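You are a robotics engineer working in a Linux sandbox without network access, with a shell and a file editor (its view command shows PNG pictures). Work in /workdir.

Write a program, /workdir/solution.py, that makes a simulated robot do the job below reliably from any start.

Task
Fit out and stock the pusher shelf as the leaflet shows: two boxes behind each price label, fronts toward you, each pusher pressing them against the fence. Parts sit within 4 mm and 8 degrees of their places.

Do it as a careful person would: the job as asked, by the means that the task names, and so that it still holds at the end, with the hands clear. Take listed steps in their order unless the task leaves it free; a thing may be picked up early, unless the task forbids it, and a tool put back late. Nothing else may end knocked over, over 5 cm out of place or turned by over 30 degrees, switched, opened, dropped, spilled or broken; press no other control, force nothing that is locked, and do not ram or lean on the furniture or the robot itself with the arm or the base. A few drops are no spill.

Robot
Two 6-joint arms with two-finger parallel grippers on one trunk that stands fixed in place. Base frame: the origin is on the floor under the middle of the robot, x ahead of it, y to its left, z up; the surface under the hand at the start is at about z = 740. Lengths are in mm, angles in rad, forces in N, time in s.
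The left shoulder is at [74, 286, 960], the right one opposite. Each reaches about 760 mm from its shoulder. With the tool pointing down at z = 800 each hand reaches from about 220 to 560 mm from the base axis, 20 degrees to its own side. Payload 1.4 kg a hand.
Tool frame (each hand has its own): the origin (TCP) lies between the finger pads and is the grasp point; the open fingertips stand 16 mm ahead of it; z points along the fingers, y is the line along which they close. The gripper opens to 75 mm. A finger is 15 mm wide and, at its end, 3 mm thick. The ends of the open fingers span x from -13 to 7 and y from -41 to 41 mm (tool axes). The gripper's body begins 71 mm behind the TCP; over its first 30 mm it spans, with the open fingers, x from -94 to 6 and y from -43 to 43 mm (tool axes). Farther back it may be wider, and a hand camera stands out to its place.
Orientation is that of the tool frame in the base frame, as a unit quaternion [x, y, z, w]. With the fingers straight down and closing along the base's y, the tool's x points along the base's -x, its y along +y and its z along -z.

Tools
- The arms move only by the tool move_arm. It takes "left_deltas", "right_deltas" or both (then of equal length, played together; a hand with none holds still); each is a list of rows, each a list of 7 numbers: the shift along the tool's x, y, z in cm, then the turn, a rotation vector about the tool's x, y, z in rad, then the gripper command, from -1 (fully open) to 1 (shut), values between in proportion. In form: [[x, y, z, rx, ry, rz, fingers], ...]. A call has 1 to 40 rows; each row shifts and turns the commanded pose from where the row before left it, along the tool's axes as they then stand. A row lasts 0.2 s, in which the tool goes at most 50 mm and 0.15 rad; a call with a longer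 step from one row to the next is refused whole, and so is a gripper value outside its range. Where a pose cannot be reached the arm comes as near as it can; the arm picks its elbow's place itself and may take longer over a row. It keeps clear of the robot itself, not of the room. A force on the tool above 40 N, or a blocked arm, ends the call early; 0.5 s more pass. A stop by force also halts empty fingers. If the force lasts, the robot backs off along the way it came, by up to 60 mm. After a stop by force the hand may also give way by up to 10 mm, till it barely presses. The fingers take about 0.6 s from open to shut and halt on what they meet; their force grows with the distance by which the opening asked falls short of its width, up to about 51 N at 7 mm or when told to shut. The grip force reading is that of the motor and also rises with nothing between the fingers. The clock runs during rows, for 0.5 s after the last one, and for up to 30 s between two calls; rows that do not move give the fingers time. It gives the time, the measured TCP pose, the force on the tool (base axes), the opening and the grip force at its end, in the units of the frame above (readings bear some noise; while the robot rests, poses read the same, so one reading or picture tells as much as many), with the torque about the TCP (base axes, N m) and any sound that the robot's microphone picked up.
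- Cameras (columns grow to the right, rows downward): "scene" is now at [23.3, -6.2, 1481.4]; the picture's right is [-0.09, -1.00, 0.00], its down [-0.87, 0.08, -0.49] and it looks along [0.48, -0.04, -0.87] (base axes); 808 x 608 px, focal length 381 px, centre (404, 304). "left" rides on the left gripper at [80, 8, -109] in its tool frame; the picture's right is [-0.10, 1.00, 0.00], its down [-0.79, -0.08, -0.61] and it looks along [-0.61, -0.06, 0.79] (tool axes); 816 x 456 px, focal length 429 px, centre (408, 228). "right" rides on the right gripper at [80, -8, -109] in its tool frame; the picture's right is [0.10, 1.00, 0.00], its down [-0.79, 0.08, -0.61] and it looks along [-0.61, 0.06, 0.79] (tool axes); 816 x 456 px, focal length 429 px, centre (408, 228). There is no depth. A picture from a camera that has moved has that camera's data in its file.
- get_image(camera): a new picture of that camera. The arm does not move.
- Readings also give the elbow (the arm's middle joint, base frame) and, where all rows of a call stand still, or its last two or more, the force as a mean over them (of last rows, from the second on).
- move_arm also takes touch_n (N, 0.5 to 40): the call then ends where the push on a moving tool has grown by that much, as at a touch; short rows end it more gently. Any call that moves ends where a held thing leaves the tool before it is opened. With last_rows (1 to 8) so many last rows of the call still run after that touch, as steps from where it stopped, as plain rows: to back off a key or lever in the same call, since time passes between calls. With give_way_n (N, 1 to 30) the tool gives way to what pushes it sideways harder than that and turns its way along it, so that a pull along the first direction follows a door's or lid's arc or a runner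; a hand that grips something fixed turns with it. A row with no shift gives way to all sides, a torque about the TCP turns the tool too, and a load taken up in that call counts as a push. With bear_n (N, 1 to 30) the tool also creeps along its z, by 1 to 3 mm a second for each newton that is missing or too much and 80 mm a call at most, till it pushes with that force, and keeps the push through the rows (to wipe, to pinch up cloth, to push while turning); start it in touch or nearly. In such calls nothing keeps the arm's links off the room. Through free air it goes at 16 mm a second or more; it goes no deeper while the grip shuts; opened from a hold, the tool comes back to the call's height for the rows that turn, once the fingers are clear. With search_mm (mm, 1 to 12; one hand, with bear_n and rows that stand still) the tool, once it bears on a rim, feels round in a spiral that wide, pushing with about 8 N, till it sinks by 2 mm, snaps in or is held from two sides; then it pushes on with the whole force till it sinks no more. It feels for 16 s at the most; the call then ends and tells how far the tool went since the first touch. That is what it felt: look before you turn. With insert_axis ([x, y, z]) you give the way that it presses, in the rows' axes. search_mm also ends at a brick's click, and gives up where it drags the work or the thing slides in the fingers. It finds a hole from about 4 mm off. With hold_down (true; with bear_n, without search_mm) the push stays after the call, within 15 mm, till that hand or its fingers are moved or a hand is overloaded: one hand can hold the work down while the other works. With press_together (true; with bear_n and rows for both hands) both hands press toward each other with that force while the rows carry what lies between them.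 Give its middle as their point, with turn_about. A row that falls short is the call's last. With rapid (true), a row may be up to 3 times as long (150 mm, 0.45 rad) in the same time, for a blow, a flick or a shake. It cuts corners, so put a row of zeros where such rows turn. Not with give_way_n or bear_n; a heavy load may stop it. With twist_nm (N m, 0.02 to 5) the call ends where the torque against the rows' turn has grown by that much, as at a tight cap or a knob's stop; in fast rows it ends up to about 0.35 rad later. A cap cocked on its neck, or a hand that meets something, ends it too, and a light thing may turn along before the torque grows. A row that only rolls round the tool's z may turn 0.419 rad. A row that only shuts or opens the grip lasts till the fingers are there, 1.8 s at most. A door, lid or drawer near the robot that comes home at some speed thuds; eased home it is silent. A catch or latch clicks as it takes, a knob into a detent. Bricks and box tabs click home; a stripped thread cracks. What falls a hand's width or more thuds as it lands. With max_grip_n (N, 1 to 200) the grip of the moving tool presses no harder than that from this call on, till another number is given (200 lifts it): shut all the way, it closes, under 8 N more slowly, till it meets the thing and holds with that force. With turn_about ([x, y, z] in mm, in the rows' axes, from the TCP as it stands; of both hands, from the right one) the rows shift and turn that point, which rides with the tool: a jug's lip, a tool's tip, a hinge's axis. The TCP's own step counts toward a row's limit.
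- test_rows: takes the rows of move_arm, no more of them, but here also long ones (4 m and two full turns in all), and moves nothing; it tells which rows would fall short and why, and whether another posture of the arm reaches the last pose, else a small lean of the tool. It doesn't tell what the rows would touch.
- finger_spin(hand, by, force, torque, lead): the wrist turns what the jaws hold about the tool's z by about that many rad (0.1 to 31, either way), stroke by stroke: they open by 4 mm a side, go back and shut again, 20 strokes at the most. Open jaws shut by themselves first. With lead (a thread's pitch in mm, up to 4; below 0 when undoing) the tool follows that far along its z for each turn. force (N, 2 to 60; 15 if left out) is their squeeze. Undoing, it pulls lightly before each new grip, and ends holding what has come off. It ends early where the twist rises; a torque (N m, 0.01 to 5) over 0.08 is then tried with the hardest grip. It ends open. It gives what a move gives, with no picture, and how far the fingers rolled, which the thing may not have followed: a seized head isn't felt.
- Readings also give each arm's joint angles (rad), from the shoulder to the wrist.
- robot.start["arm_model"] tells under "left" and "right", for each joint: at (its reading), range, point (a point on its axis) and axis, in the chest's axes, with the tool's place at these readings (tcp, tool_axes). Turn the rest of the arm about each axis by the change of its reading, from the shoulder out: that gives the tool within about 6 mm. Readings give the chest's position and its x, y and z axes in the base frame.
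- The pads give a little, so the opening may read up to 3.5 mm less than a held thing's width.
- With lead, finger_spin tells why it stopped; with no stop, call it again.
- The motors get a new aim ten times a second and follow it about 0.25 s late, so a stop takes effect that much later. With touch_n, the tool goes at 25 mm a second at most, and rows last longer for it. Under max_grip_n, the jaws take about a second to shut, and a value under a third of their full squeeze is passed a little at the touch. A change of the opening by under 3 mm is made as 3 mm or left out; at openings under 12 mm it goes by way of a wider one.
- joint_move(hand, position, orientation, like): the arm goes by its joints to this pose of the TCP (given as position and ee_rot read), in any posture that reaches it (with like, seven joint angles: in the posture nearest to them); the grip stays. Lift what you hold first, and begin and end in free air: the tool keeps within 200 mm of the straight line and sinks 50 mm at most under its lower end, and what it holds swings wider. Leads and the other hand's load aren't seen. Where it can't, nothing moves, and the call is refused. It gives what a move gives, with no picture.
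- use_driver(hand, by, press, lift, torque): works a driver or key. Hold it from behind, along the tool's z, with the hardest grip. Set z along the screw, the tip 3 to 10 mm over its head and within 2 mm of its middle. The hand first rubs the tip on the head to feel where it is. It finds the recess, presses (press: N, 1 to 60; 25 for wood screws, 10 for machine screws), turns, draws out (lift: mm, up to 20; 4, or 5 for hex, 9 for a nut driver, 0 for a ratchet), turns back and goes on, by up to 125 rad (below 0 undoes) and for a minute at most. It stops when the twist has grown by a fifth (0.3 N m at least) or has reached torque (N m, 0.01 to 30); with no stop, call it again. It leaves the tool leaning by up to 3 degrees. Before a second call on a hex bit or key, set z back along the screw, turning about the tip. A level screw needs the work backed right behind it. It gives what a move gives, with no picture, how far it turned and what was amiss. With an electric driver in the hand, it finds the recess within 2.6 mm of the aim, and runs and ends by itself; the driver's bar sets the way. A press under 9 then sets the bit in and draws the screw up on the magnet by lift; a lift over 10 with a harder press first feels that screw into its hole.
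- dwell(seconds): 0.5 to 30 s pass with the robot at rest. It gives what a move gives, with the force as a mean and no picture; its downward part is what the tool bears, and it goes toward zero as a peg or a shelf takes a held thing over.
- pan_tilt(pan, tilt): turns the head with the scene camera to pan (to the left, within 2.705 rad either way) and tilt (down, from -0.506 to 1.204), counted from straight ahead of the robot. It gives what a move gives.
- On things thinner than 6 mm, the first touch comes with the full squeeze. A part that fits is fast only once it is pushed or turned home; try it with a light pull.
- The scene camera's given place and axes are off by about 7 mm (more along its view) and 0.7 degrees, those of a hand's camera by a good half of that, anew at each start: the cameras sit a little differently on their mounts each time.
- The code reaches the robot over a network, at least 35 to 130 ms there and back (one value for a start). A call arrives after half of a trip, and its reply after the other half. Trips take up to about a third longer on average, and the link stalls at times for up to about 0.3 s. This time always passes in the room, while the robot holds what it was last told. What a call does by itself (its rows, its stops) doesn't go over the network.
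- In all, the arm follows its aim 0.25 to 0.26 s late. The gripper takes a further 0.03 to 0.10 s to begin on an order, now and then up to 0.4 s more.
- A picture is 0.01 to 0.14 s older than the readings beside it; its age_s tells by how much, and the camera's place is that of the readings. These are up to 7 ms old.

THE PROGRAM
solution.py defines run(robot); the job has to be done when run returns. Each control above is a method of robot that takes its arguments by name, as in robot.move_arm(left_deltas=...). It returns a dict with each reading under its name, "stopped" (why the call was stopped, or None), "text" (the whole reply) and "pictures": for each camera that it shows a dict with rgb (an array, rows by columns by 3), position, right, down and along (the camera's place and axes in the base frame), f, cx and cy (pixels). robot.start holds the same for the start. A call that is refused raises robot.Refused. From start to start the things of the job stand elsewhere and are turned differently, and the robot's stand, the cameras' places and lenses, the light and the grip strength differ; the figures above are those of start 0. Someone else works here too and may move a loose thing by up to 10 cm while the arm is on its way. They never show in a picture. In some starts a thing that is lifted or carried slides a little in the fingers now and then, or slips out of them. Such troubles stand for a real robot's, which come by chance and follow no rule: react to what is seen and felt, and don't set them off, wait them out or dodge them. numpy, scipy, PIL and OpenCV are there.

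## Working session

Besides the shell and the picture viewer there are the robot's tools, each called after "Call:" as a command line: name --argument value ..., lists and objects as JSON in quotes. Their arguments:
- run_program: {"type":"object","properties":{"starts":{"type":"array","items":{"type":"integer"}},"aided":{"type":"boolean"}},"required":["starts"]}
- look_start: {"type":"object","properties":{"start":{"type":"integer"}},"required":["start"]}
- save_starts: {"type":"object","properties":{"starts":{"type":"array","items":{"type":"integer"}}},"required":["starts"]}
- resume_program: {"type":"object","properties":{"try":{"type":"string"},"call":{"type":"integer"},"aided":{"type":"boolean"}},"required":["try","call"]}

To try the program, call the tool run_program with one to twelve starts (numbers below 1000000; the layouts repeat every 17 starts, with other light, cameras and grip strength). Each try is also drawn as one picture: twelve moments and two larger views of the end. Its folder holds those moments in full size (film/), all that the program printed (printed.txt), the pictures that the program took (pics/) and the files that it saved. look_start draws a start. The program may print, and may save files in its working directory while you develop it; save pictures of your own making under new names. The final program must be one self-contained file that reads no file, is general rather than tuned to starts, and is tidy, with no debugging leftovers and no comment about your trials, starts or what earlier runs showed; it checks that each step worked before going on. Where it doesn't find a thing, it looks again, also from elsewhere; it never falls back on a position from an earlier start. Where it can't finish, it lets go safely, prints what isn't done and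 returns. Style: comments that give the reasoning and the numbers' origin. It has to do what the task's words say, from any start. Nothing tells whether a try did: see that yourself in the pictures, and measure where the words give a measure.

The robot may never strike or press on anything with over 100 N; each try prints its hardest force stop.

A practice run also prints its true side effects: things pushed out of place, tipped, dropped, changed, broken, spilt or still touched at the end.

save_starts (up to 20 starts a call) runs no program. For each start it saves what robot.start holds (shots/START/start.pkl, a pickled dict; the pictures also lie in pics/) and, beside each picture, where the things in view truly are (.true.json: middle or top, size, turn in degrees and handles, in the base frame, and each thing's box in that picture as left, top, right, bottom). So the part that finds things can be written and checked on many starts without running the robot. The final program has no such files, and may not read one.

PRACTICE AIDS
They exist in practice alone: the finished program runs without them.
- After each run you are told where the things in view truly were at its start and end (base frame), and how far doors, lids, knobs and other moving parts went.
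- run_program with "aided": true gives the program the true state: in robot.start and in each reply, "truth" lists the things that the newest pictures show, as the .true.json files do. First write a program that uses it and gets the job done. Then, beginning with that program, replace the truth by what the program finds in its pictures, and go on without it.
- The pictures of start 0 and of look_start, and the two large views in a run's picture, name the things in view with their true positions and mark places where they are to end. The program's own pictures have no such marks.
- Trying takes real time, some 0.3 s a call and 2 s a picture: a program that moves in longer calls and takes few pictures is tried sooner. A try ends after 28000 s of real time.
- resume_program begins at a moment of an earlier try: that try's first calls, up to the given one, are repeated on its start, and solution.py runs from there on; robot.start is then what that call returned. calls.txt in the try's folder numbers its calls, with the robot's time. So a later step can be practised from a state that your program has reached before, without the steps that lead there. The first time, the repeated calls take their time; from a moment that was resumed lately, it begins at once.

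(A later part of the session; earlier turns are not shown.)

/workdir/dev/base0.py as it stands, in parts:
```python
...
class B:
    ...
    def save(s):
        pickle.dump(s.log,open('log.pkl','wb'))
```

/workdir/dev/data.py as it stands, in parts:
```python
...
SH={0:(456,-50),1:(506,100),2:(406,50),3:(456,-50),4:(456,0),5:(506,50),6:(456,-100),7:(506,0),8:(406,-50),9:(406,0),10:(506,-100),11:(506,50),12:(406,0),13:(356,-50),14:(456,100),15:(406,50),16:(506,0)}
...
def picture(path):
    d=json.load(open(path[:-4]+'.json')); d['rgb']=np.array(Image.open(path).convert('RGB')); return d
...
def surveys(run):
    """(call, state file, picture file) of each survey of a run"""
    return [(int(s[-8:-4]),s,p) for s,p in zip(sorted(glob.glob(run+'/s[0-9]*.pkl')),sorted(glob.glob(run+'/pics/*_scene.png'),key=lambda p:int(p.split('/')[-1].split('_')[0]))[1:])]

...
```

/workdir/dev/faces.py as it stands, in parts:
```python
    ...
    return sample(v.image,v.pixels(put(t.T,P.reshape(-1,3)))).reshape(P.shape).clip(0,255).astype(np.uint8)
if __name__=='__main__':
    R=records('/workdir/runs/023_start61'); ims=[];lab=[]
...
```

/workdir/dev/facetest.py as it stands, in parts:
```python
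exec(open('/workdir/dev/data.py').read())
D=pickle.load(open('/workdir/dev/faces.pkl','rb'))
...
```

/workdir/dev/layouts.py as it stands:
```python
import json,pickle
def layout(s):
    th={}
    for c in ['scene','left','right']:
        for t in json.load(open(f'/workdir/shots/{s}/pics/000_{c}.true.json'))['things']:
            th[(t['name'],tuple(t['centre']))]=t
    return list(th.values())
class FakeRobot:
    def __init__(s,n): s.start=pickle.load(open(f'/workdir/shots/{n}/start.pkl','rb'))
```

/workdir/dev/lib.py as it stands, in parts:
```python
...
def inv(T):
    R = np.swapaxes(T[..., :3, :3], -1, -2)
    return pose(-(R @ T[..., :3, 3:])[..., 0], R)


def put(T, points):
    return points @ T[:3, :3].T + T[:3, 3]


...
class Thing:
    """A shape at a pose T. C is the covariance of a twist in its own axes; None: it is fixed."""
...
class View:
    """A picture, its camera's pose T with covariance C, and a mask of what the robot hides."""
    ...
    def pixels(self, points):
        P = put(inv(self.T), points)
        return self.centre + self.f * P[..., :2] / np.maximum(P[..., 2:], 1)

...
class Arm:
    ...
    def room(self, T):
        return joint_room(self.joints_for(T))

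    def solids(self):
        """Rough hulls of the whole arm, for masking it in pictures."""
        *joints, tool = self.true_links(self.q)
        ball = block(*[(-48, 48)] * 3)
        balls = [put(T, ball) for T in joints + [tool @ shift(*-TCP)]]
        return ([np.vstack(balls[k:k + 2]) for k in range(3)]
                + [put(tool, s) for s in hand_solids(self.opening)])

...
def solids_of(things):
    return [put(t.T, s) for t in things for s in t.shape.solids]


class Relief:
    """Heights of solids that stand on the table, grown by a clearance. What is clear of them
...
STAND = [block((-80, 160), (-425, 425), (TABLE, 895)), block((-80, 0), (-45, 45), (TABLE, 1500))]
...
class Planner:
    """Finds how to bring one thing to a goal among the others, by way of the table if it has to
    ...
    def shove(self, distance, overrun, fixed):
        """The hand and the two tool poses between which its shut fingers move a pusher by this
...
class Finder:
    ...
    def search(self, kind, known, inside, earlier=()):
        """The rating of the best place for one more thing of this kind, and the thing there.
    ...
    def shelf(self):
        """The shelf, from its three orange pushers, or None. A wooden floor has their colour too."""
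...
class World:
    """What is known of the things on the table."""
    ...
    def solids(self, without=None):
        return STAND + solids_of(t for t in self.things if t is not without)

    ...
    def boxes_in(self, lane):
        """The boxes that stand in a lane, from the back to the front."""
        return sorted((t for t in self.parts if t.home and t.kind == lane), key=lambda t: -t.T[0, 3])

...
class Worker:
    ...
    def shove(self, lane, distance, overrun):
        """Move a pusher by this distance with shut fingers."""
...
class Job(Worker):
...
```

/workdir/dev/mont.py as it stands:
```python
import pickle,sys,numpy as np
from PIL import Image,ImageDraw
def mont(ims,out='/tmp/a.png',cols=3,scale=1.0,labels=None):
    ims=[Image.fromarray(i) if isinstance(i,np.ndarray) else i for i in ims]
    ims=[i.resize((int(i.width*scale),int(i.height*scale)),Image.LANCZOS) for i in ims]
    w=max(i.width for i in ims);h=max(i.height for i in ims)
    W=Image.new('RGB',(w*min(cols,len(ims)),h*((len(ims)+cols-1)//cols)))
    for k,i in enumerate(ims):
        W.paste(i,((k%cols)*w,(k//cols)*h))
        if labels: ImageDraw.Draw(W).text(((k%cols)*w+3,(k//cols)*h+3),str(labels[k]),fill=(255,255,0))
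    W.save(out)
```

```bash
cd /workdir; cat dev/data.py | head -40; cat > dev/shoves.py <<'EOF'
exec(open('/workdir/dev/data.py').read())
import re,glob
def load(f):
    d=pickle.load(open(f,'rb')); job=Job(FakeRobot(0)); w=job.world=World.__new__(World)
    w.shelf,w.leaflet,w.ground=Thing('shelf',d['shelf']),Thing('leaflet',d['leaflet']),d['ground']; w.pushers={k:Thing('pusher',T) for k,T in d['pushers'].items()}; w.parts=[]
    for kind,T,home,ins in d['parts']:
        t=Thing(kind,T); t.home,t.inspected=home,ins; w.parts.append(t)
    for a,s in zip(job.arms,d['arms']): a.__dict__.update(s)
    return job
if __name__=='__main__' and len(sys.argv)>1 and sys.argv[0].endswith('shoves.py'):
  for f in sorted(sum([glob.glob(f'runs/{b}*/log.txt') for b in sys.argv[1:]],[])):
    L=open(f).read().split('\n')
    for i,l in enumerate(L):
        m=re.match(r'\[(\d+) \d+\] STEP release the (\w+)',l)
        if not m: continue
        fs=[s for s in sorted(glob.glob(f[:-7]+'s*.pkl')) if s[-8:-4].isdigit() and int(s[-8:-4])<=int(m[1])]
        job=load(fs[-1]); w=job.world; lane=m[2]; p=w.pushers[lane]
        fixed=Relief(STAND+solids_of(t for t in w.things if t is not p and t not in w.boxes_in(lane)))
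        plan=Planner(job.arms,p,w.solids(without=p),w.ground).shove(-18,-20,fixed)
        j=next((k for k in range(i+1,len(L)) if 'STEP' in L[k]),len(L)); again=any(f'STEP release the {lane}' in s for s in L[j:])
        if plan:
            arm,a,b=plan; M=inv(p.T)@a
            print(f[5:16],lane[:2],arm.name[0],'tip',put(M,np.array([0,0,15.])).round(0),'z',M[:3,2].round(2),'x',M[:3,0].round(2),'room %.2f'%arm.room(a),'box %.0f'%(inv(w.shelf.T)@w.boxes_in(lane)[0].T)[0,3],[re.search(r'\[([^\[]*?)\]',s[12:])[1].split()[::2] for s in L[i:j] if 'shove' in s],'AGAIN'*again)
EOF
OMP_NUM_THREADS=1 python3 dev/shoves.py 024 026 2>&1 | tr -d "'" | cut -c5-170
```

```text
import sys,pickle,glob,json,re
sys.path.insert(0,'/workdir/dev')
exec(open('/workdir/dev/lib.py').read()+open('/workdir/dev/dbg.py').read())
from layouts import *
from mont import mont
SH={0:(456,-50),1:(506,100),2:(406,50),3:(456,-50),4:(456,0),5:(506,50),6:(456,-100),7:(506,0),8:(406,-50),9:(406,0),10:(506,-100),11:(506,50),12:(406,0),13:(356,-50),14:(456,100),15:(406,50),16:(506,0)}
def note(*a): pass
def picture(path):
    d=json.load(open(path[:-4]+'.json')); d['rgb']=np.array(Image.open(path).convert('RGB')); return d
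def sets():
    for d in sorted(glob.glob('/workdir/runs/*')):
        if int(d.split('/')[-1][:3])<12: continue
        f=sorted(glob.glob(d+'/pics/*_scene.png'),key=lambda p:int(p.split('/')[-1].split('_')[0]))
        if len(f)>1:
            s=int(d.split('start')[1]); yield s,d,picture(f[1])
def truth_world(s):
    tr=layout(s%17); shelf=Thing('shelf',standing(*SH[s%17],0))
    return shelf,[Thing('pusher',shelf.T@shift(PUSHER_X,y)) for y in LANES.values()],true_things(tr)
def load_world(path):
    d=pickle.load(open(path,'rb')); w=World.__new__(World)
    w.shelf,w.leaflet,w.ground=Thing('shelf',d['shelf']),Thing('leaflet',d['leaflet']),d['ground']
    w.pushers={k:Thing('pusher',T) for k,T in d['pushers'].items()}; w.parts=[]
    for kind,T,home,fk in d['parts']:
        t=Thing(kind,T); t.home,t.inspected=home,fk; w.parts.append(t)
    return w,d
def surveys(run):
    """(call, state file, picture file) of each survey of a run"""
    return [(int(s[-8:-4]),s,p) for s,p in zip(sorted(glob.glob(run+'/s[0-9]*.pkl')),sorted(glob.glob(run+'/pics/*_scene.png'),key=lambda p:int(p.split('/')[-1].split('_')[0]))[1:])]

class Replay:
    def __init__(s,n): s.start=FakeRobot(n).start; s.pic=None
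    def get_image(s,camera): return {'pictures':{camera:s.pic}}
def load_arms(d,n):
    r=Replay(n%17); arms=[Arm(r,k) for k in SIDE]
    for a,st in zip(arms,d['arms']): a.__dict__.update({k:v for k,v in st.items() if k!='mishaps'})
    return r,arms
start76 ro l tip [18. -0. 78.] z [ 0.11 -0.5  -0.86] x [-0.28  0.81 -0.51] room 0.45 box 67 [[4.46, -2.69], [-3.92, -0.24]] 
start76 te r tip [16. -0. 78.] z [ 0.    0.26 -0.97] x [-0.34  0.91  0.24] room 0.30 box 66 [[1.8, -0.45]] 
start76 pl r tip [18. -0. 78.] z [ 0.12 -0.   -0.99] x [-0.34  0.94 -0.04] room 0.57 box 63 [[1.09, -4.82]] 
start77 ro l tip [18. -0. 78.] z [ 0.12  0.   -0.99] x [-0.34 -0.94 -0.04] room 0.31 box 65 [[8.13, 2.69], [-5.28, 0.31]] 
start77 te r tip [20. -0. 78.] z [ 0.23  0.26 -0.94] x [-0.39  0.91  0.15] room 0.51 box 60 [[5.68, -2.14], [-4.13, -2.02]] 
start77 pl r tip [16. -0. 78.] z [ 0.    0.26 -0.97] x [-0.34  0.91  0.24] room 0.22 box 58 [[2.18, -3.04], [-0.43, -1.22]] 
start79 ro l tip [20. -0. 78.] z [ 0.21 -0.5  -0.84] x [ 0.37  0.84 -0.41] room 0.34 box 67 [[0.83, 0.85]] AGAIN
start79 ro l tip [20. -0. 78.] z [ 0.21 -0.5  -0.84] x [ 0.37  0.84 -0.41] room 0.35 box 68 [[2.11, 3.63], [8.98, 6.87], [-6.81, -4.1]] 
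start79 te l tip [26. -0. 78.] z [ 0.45 -0.26 -0.85] x [-0.42 -0.91  0.05] room 0.28 box 69 [[2.14, 0.26], [6.6, 6.91], [6.32, 6.4], [-6.86, -4.84]] 
start79 pl r tip [28. -0. 78.] z [ 0.41  0.5  -0.76] x [ 0.46 -0.84 -0.3 ] room 0.42 box 64 [[8.39, 11.05], [5.67, 10.11], [-11.7, -11.06]] 
start80 ro l tip [16. -0. 78.] z [ 0.   -0.5  -0.87] x [-0.34 -0.81  0.47] room 0.40 box 66 [[0.18, -3.1]] 
start80 te l tip [18. -0. 78.] z [ 0.11 -0.5  -0.86] x [-0.4  -0.81  0.42] room 0.37 box 65 [[-0.04, -5.6]] 
start80 pl r tip [18. -0. 78.] z [ 0.12  0.26 -0.96] x [ 0.29 -0.93 -0.22] room 0.55 box 63 [[2.49, -3.93], [-1.8, 0.82]] 
start81 ro l tip [16. -0. 78.] z [ 0.   -0.5  -0.87] x [-1. -0. -0.] room 0.40 box 65 [[3.89, -0.7], [-2.35, -0.5]] 
start81 te r tip [16. -0. 78.] z [ 0.    0.26 -0.97] x [-0.34  0.91  0.24] room 0.46 box 67 [[1.96, -5.27]] 
start81 pl r tip [16. -0. 78.] z [ 0.    0.26 -0.97] x [-1.  0. -0.] room 0.30 box 62 [[1.25, -3.84]] 
start82 ro l tip [18. -0. 78.] z [ 0.12 -0.26 -0.96] x [ 0.29  0.93 -0.22] room 0.43 box 69 [[4.73, 0.43], [-4.93, -2.27]] 
start82 te l tip [20. -0. 78.] z [ 0.23 -0.26 -0.94] x [-0.39 -0.91  0.15] room 0.37 box 71 [[4.92, 1.26], [-3.4, 0.83]] 
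start82 pl r tip [22. -0. 78.] z [ 0.21  0.5  -0.84] x [ 0.37 -0.84 -0.41] room 0.38 box 60 [[-1.49, -6.18]] 
start83 ro l tip [18.  0. 78.] z [ 0.12 -0.26 -0.96] x [ 0.29  0.93 -0.22] room 0.51 box 68 [[4.95, -0.13], [-4.61, 0.32]] 
start83 te l tip [18.  0. 78.] z [ 0.12 -0.26 -0.96] x [-0.37 -0.91  0.2 ] room 0.29 box 64 [[4.63, -0.44], [-4.62, -1.17]] 
start83 pl r tip [20.  0. 78.] z [ 0.24 -0.   -0.97] x [-0.33  0.94 -0.08] room 0.37 box 64 [[5.62, -3.08], [-4.16, 0.96]] 
start84 ro l tip [26.  0. 78.] z [ 0.31 -0.5  -0.81] x [ 0.41  0.84 -0.36] room 0.12 box 85 [[1.55, -1.94]] 
start84 te r tip [26.  0. 78.] z [ 0.45  0.26 -0.85] x [-0.42  0.91  0.05] room 0.23 box 68 [[11.79, 6.4], [-8.61, -4.02]] 
start84 pl r tip [26.  0. 78.] z [ 0.35  0.26 -0.9 ] x [ 0.33 -0.93 -0.14] room 0.32 box 63 [[10.53, 9.68], [-3.28, 1.11]] 
start85 ro l tip [22. -0. 78.] z [ 0.21 -0.5  -0.84] x [ 0.37  0.84 -0.41] room 0.45 box 69 [[3.5, -4.47], [-3.11, -2.6]] 
start85 te r tip [20. -0. 78.] z [ 0.23  0.26 -0.94] x [-0.39  0.91  0.15] room 0.33 box 65 [[0.65, -3.9]] 
start85 pl r tip [18. -0. 78.] z [ 0.12  0.26 -0.96] x [ 0.29 -0.93 -0.22] room 0.34 box 62 [[1.93, -5.35]] 
start86 ro l tip [20.  0. 78.] z [ 0.21 -0.5  -0.84] x [ 0.37  0.84 -0.41] room 0.27 box 66 [[5.55, 3.87], [-7.36, -0.79]] 
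start86 te l tip [26.  0. 78.] z [ 0.45 -0.26 -0.85] x [-0.42 -0.91  0.05] room 0.37 box 65 [[11.91, 7.72], [-9.45, -6.71]] 
start86 pl r tip [28.  0. 78.] z [ 0.41  0.5  -0.76] x [ 0.46 -0.84 -0.3 ] room 0.26 box 63 [[9.83, 6.36], [-2.37, -1.39]] 
start87 ro l tip [18. -0. 78.] z [ 0.12  0.   -0.99] x [-0.34 -0.94 -0.04] room 0.55 box 65 [[6.7, 1.69], [-4.83, -0.7]] 
start87 te l tip [18. -0. 78.] z [ 0.12 -0.26 -0.96] x [-0.37 -0.91  0.2 ] room 0.39 box 64 [[7.24, 1.34], [-6.65, -0.17]] 
start87 pl r tip [18. -0. 78.] z [ 0.12  0.26 -0.96] x [-0.37  0.91  0.2 ] room 0.48 box 59 [[1.35, -1.06]] 
start90 ro l tip [24. -0. 78.] z [ 0.35 -0.26 -0.9 ] x [ 0.33  0.93 -0.14] room 0.34 box 66 [[11.53, 8.35], [-9.97, -6.57]] 
start90 te l tip [28. -0. 78.] z [ 0.41 -0.5  -0.76] x [ 0.46  0.84 -0.3 ] room 0.38 box 67 [[9.3, 8.07], [-6.6, -3.44]] 
start90 pl r tip [34. -0. 78.] z [ 0.5   0.5  -0.71] x [-0.84  0.5  -0.23] room 0.39 box 68 [[1.26, -5.82]] 
start91 ro l tip [20. -0. 78.] z [ 0.21 -0.5  -0.84] x [ 0.37  0.84 -0.41] room 0.33 box 66 [[2.16, -6.62], [-1.52, -0.07]] 
start91 te r tip [20. -0. 78.] z [ 0.23  0.26 -0.94] x [-0.39  0.91  0.15] room 0.44 box 75 [[-1.17, -6.84]] 
start91 pl r tip [18. -0. 78.] z [ 0.12  0.26 -0.96] x [ 0.29 -0.93 -0.22] room 0.37 box 57 [[3.46, -4.34], [-2.87, -1.78]] 
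start96 ro l tip [20.  0. 78.] z [ 0.21 -0.5  -0.84] x [ 0.37  0.84 -0.41] room 0.30 box 67 [[2.56, 0.78], [8.53, 5.48], [-9.6, -6.73]] 
start96 te l tip [26.  0. 78.] z [ 0.31 -0.5  -0.81] x [ 0.41  0.84 -0.36] room 0.31 box 74 [[-1., -4.13]] AGAIN
start96 te l tip [26.  0. 78.] z [ 0.45 -0.26 -0.85] x [-0.42 -0.91  0.05] room 0.26 box 47 [[1.38, 3.28]] AGAIN
start96 te l tip [26.  0. 78.] z [ 0.45 -0.26 -0.85] x [-0.42 -0.91  0.05] room 0.30 box 48 [[-0.05, -3.37]] AGAIN
start96 te l tip [26.  0. 78.] z [ 0.45 -0.26 -0.85] x [-0.42 -0.91  0.05] room 0.29 box 48 [[1.78, -1.62]] AGAIN
start96 te l tip [26.  0. 78.] z [ 0.45 -0.26 -0.85] x [-0.42 -0.91  0.05] room 0.28 box 47 [[0.22, 7.61]] AGAIN
start96 pl r tip [28.  0. 78.] z [ 0.41  0.5  -0.76] x [ 0.46 -0.84 -0.3 ] room 0.40 box 62 [[11.3, 7.6], [-7.2, -3.13]] 
start96 te l tip [26.  0. 78.] z [ 0.45 -0.26 -0.85] x [-0.42 -0.91  0.05] room 0.28 box 47 [[-2.8, -11.36]] AGAIN
start96 te l tip [26.  0. 78.] z [ 0.45 -0.26 -0.85] x [-0.42 -0.91  0.05] room 0.26 box 47 [[-0.61, -3.21]] AGAIN
start96 te l tip [26.  0. 78.] z [ 0.45 -0.26 -0.85] x [-0.42 -0.91  0.05] room 0.27 box 48 [[-4.15, -4.85]] AGAIN
start96 te l tip [26.  0. 78.] z [ 0.45 -0.26 -0.85] x [-0.42 -0.91  0.05] room 0.26 box 48 [[-0.51, -0.14]] AGAIN
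start96 te l tip [26.  0. 78.] z [ 0.45 -0.26 -0.85] x [-0.42 -0.91  0.05] room 0.24 box 46 [[4.02, 0.57], [6.38, 5.78], [4.06, 5.44], [-7.56, -3.84]] 
start98 ro l tip [16. -0. 78.] z [ 0.   -0.5  -0.87] x [-1. -0. -0.] room 0.43 box 63 [[6.72, -1.68], [-5.16, -1.24]] 
start98 te r tip [16. -0. 78.] z [ 0.    0.5  -0.87] x [-1.  0. -0.] room 0.39 box 61 [[7.81, -0.74], [-5.29, 2.7]] 
start98 pl r tip [16. -0. 78.] z [ 0.    0.26 -0.97] x [-1.  0. -0.] room 0.30 box 61 [[15.17, -1.12], [-13., 0.33]] 
```

```bash
cd /workdir; cat > /tmp/sl.py <<'EOF'
import re,glob,collections,numpy as np
N=collections.Counter()
for f in sorted(sum([glob.glob(f'runs/{b}_*/log.txt') for b in ('021','022','023','024','026')],[])):
    kind=None; ev=[]
    for l in open(f):
        m=re.search(r'\] leg (\w+) (\w+) ',l)
        if m: kind=m[2]; N[kind]+=1; first=True; n=sum(N.values())
        m=re.search(r'slide \[(.*?)\] (\S+) (\S+)',l)
        if m and first:
            first=False; v=np.array(m[1].split(),float)
            if len(v)==3 and np.hypot(*v[:2])>2.5 and float(m[3])>0.4: ev.append(f'{kind[:3]}({v[0]:.0f},{v[1]:.0f},{v[2]:.0f}°)')
        if 'left the tool' in l: ev.append(kind[:3]+'-OUT')
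    if ev: print(f[5:16],*ev)
print(N)
EOF
python3 /tmp/sl.py
```

```text
022_start45 ros-OUT tea(1,4,5°)
022_start49 div(-2,2,-1°)
022_start52 str(1,-2,1°)
022_start54 fen(-2,3,-0°) tea(2,8,8°) ros-OUT
022_start56 div(2,-3,-0°) fen(1,-3,0°) tea(-3,1,7°)
022_start58 div(-3,8,-3°) div(3,4,-2°) pla(0,18,-3°)
023_start59 str(-1,3,-0°) ros(-1,6,-1°)
023_start61 tea(1,5,-1°) pla(3,7,-1°) pla-OUT tea(-0,5,-0°)
023_start67 div(1,-3,0°)
023_start69 pla(4,4,-3°) tea(3,3,-2°) pla(3,4,-2°)
023_start71 pla-OUT pla-OUT
024_start76 div(-1,10,-1°)
024_start78 tea-OUT tea-OUT
024_start79 div(2,-3,0°) pla(-4,-1,12°)
024_start82 div(3,-3,2°)
024_start83 div(-0,8,2°) str-OUT
024_start84 div(-1,2,-1°) tea-OUT
024_start85 div(2,2,4°) str-OUT pla(-0,12,-0°) pla(1,3,1°)
026_start90 div(4,14,16°) div(-1,3,-1°) pla(4,10,-3°)
026_start91 div(-1,7,-2°) ros(1,7,-1°) pla(1,5,-1°)
026_start96 div(-3,7,-1°) fen-OUT pla(-3,3,18°) ros(-7,27,-9°)
026_start98 pla(1,4,-0°) pla(-1,8,-2°) pla(-2,7,-2°) pla(1,5,-2°)
Counter({'divider': 215, 'plaster': 158, 'tea': 137, 'rose': 107, 'strip': 63, 'fence': 55})
```

```bash
cd /workdir; cat > /tmp/t.py <<'EOF'
exec(open('/workdir/dev/data.py').read())
ims=[]
for s in (81,76,77,85,86,82):
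    call,st,p=surveys(f'runs/024_start{s}')[0]; v=View(picture(p)); im=v.rgb.copy(); X,yc=SH[s%17]
    for x in (X-220,X-170):
        a,b=v.pixels(np.array([[x,-700,740.],[x,700,740.]])).round().astype(int); cv2.line(im,tuple(map(int,a)),tuple(map(int,b)),(255,0,0),1)
    ims.append(im[100:460,80:728])
Image.fromarray(np.vstack([np.hstack(ims[k:k+2]) for k in (0,2,4)])).save('/tmp/a.png')
EOF
python3 /tmp/t.py
```

```text
(no output)
```

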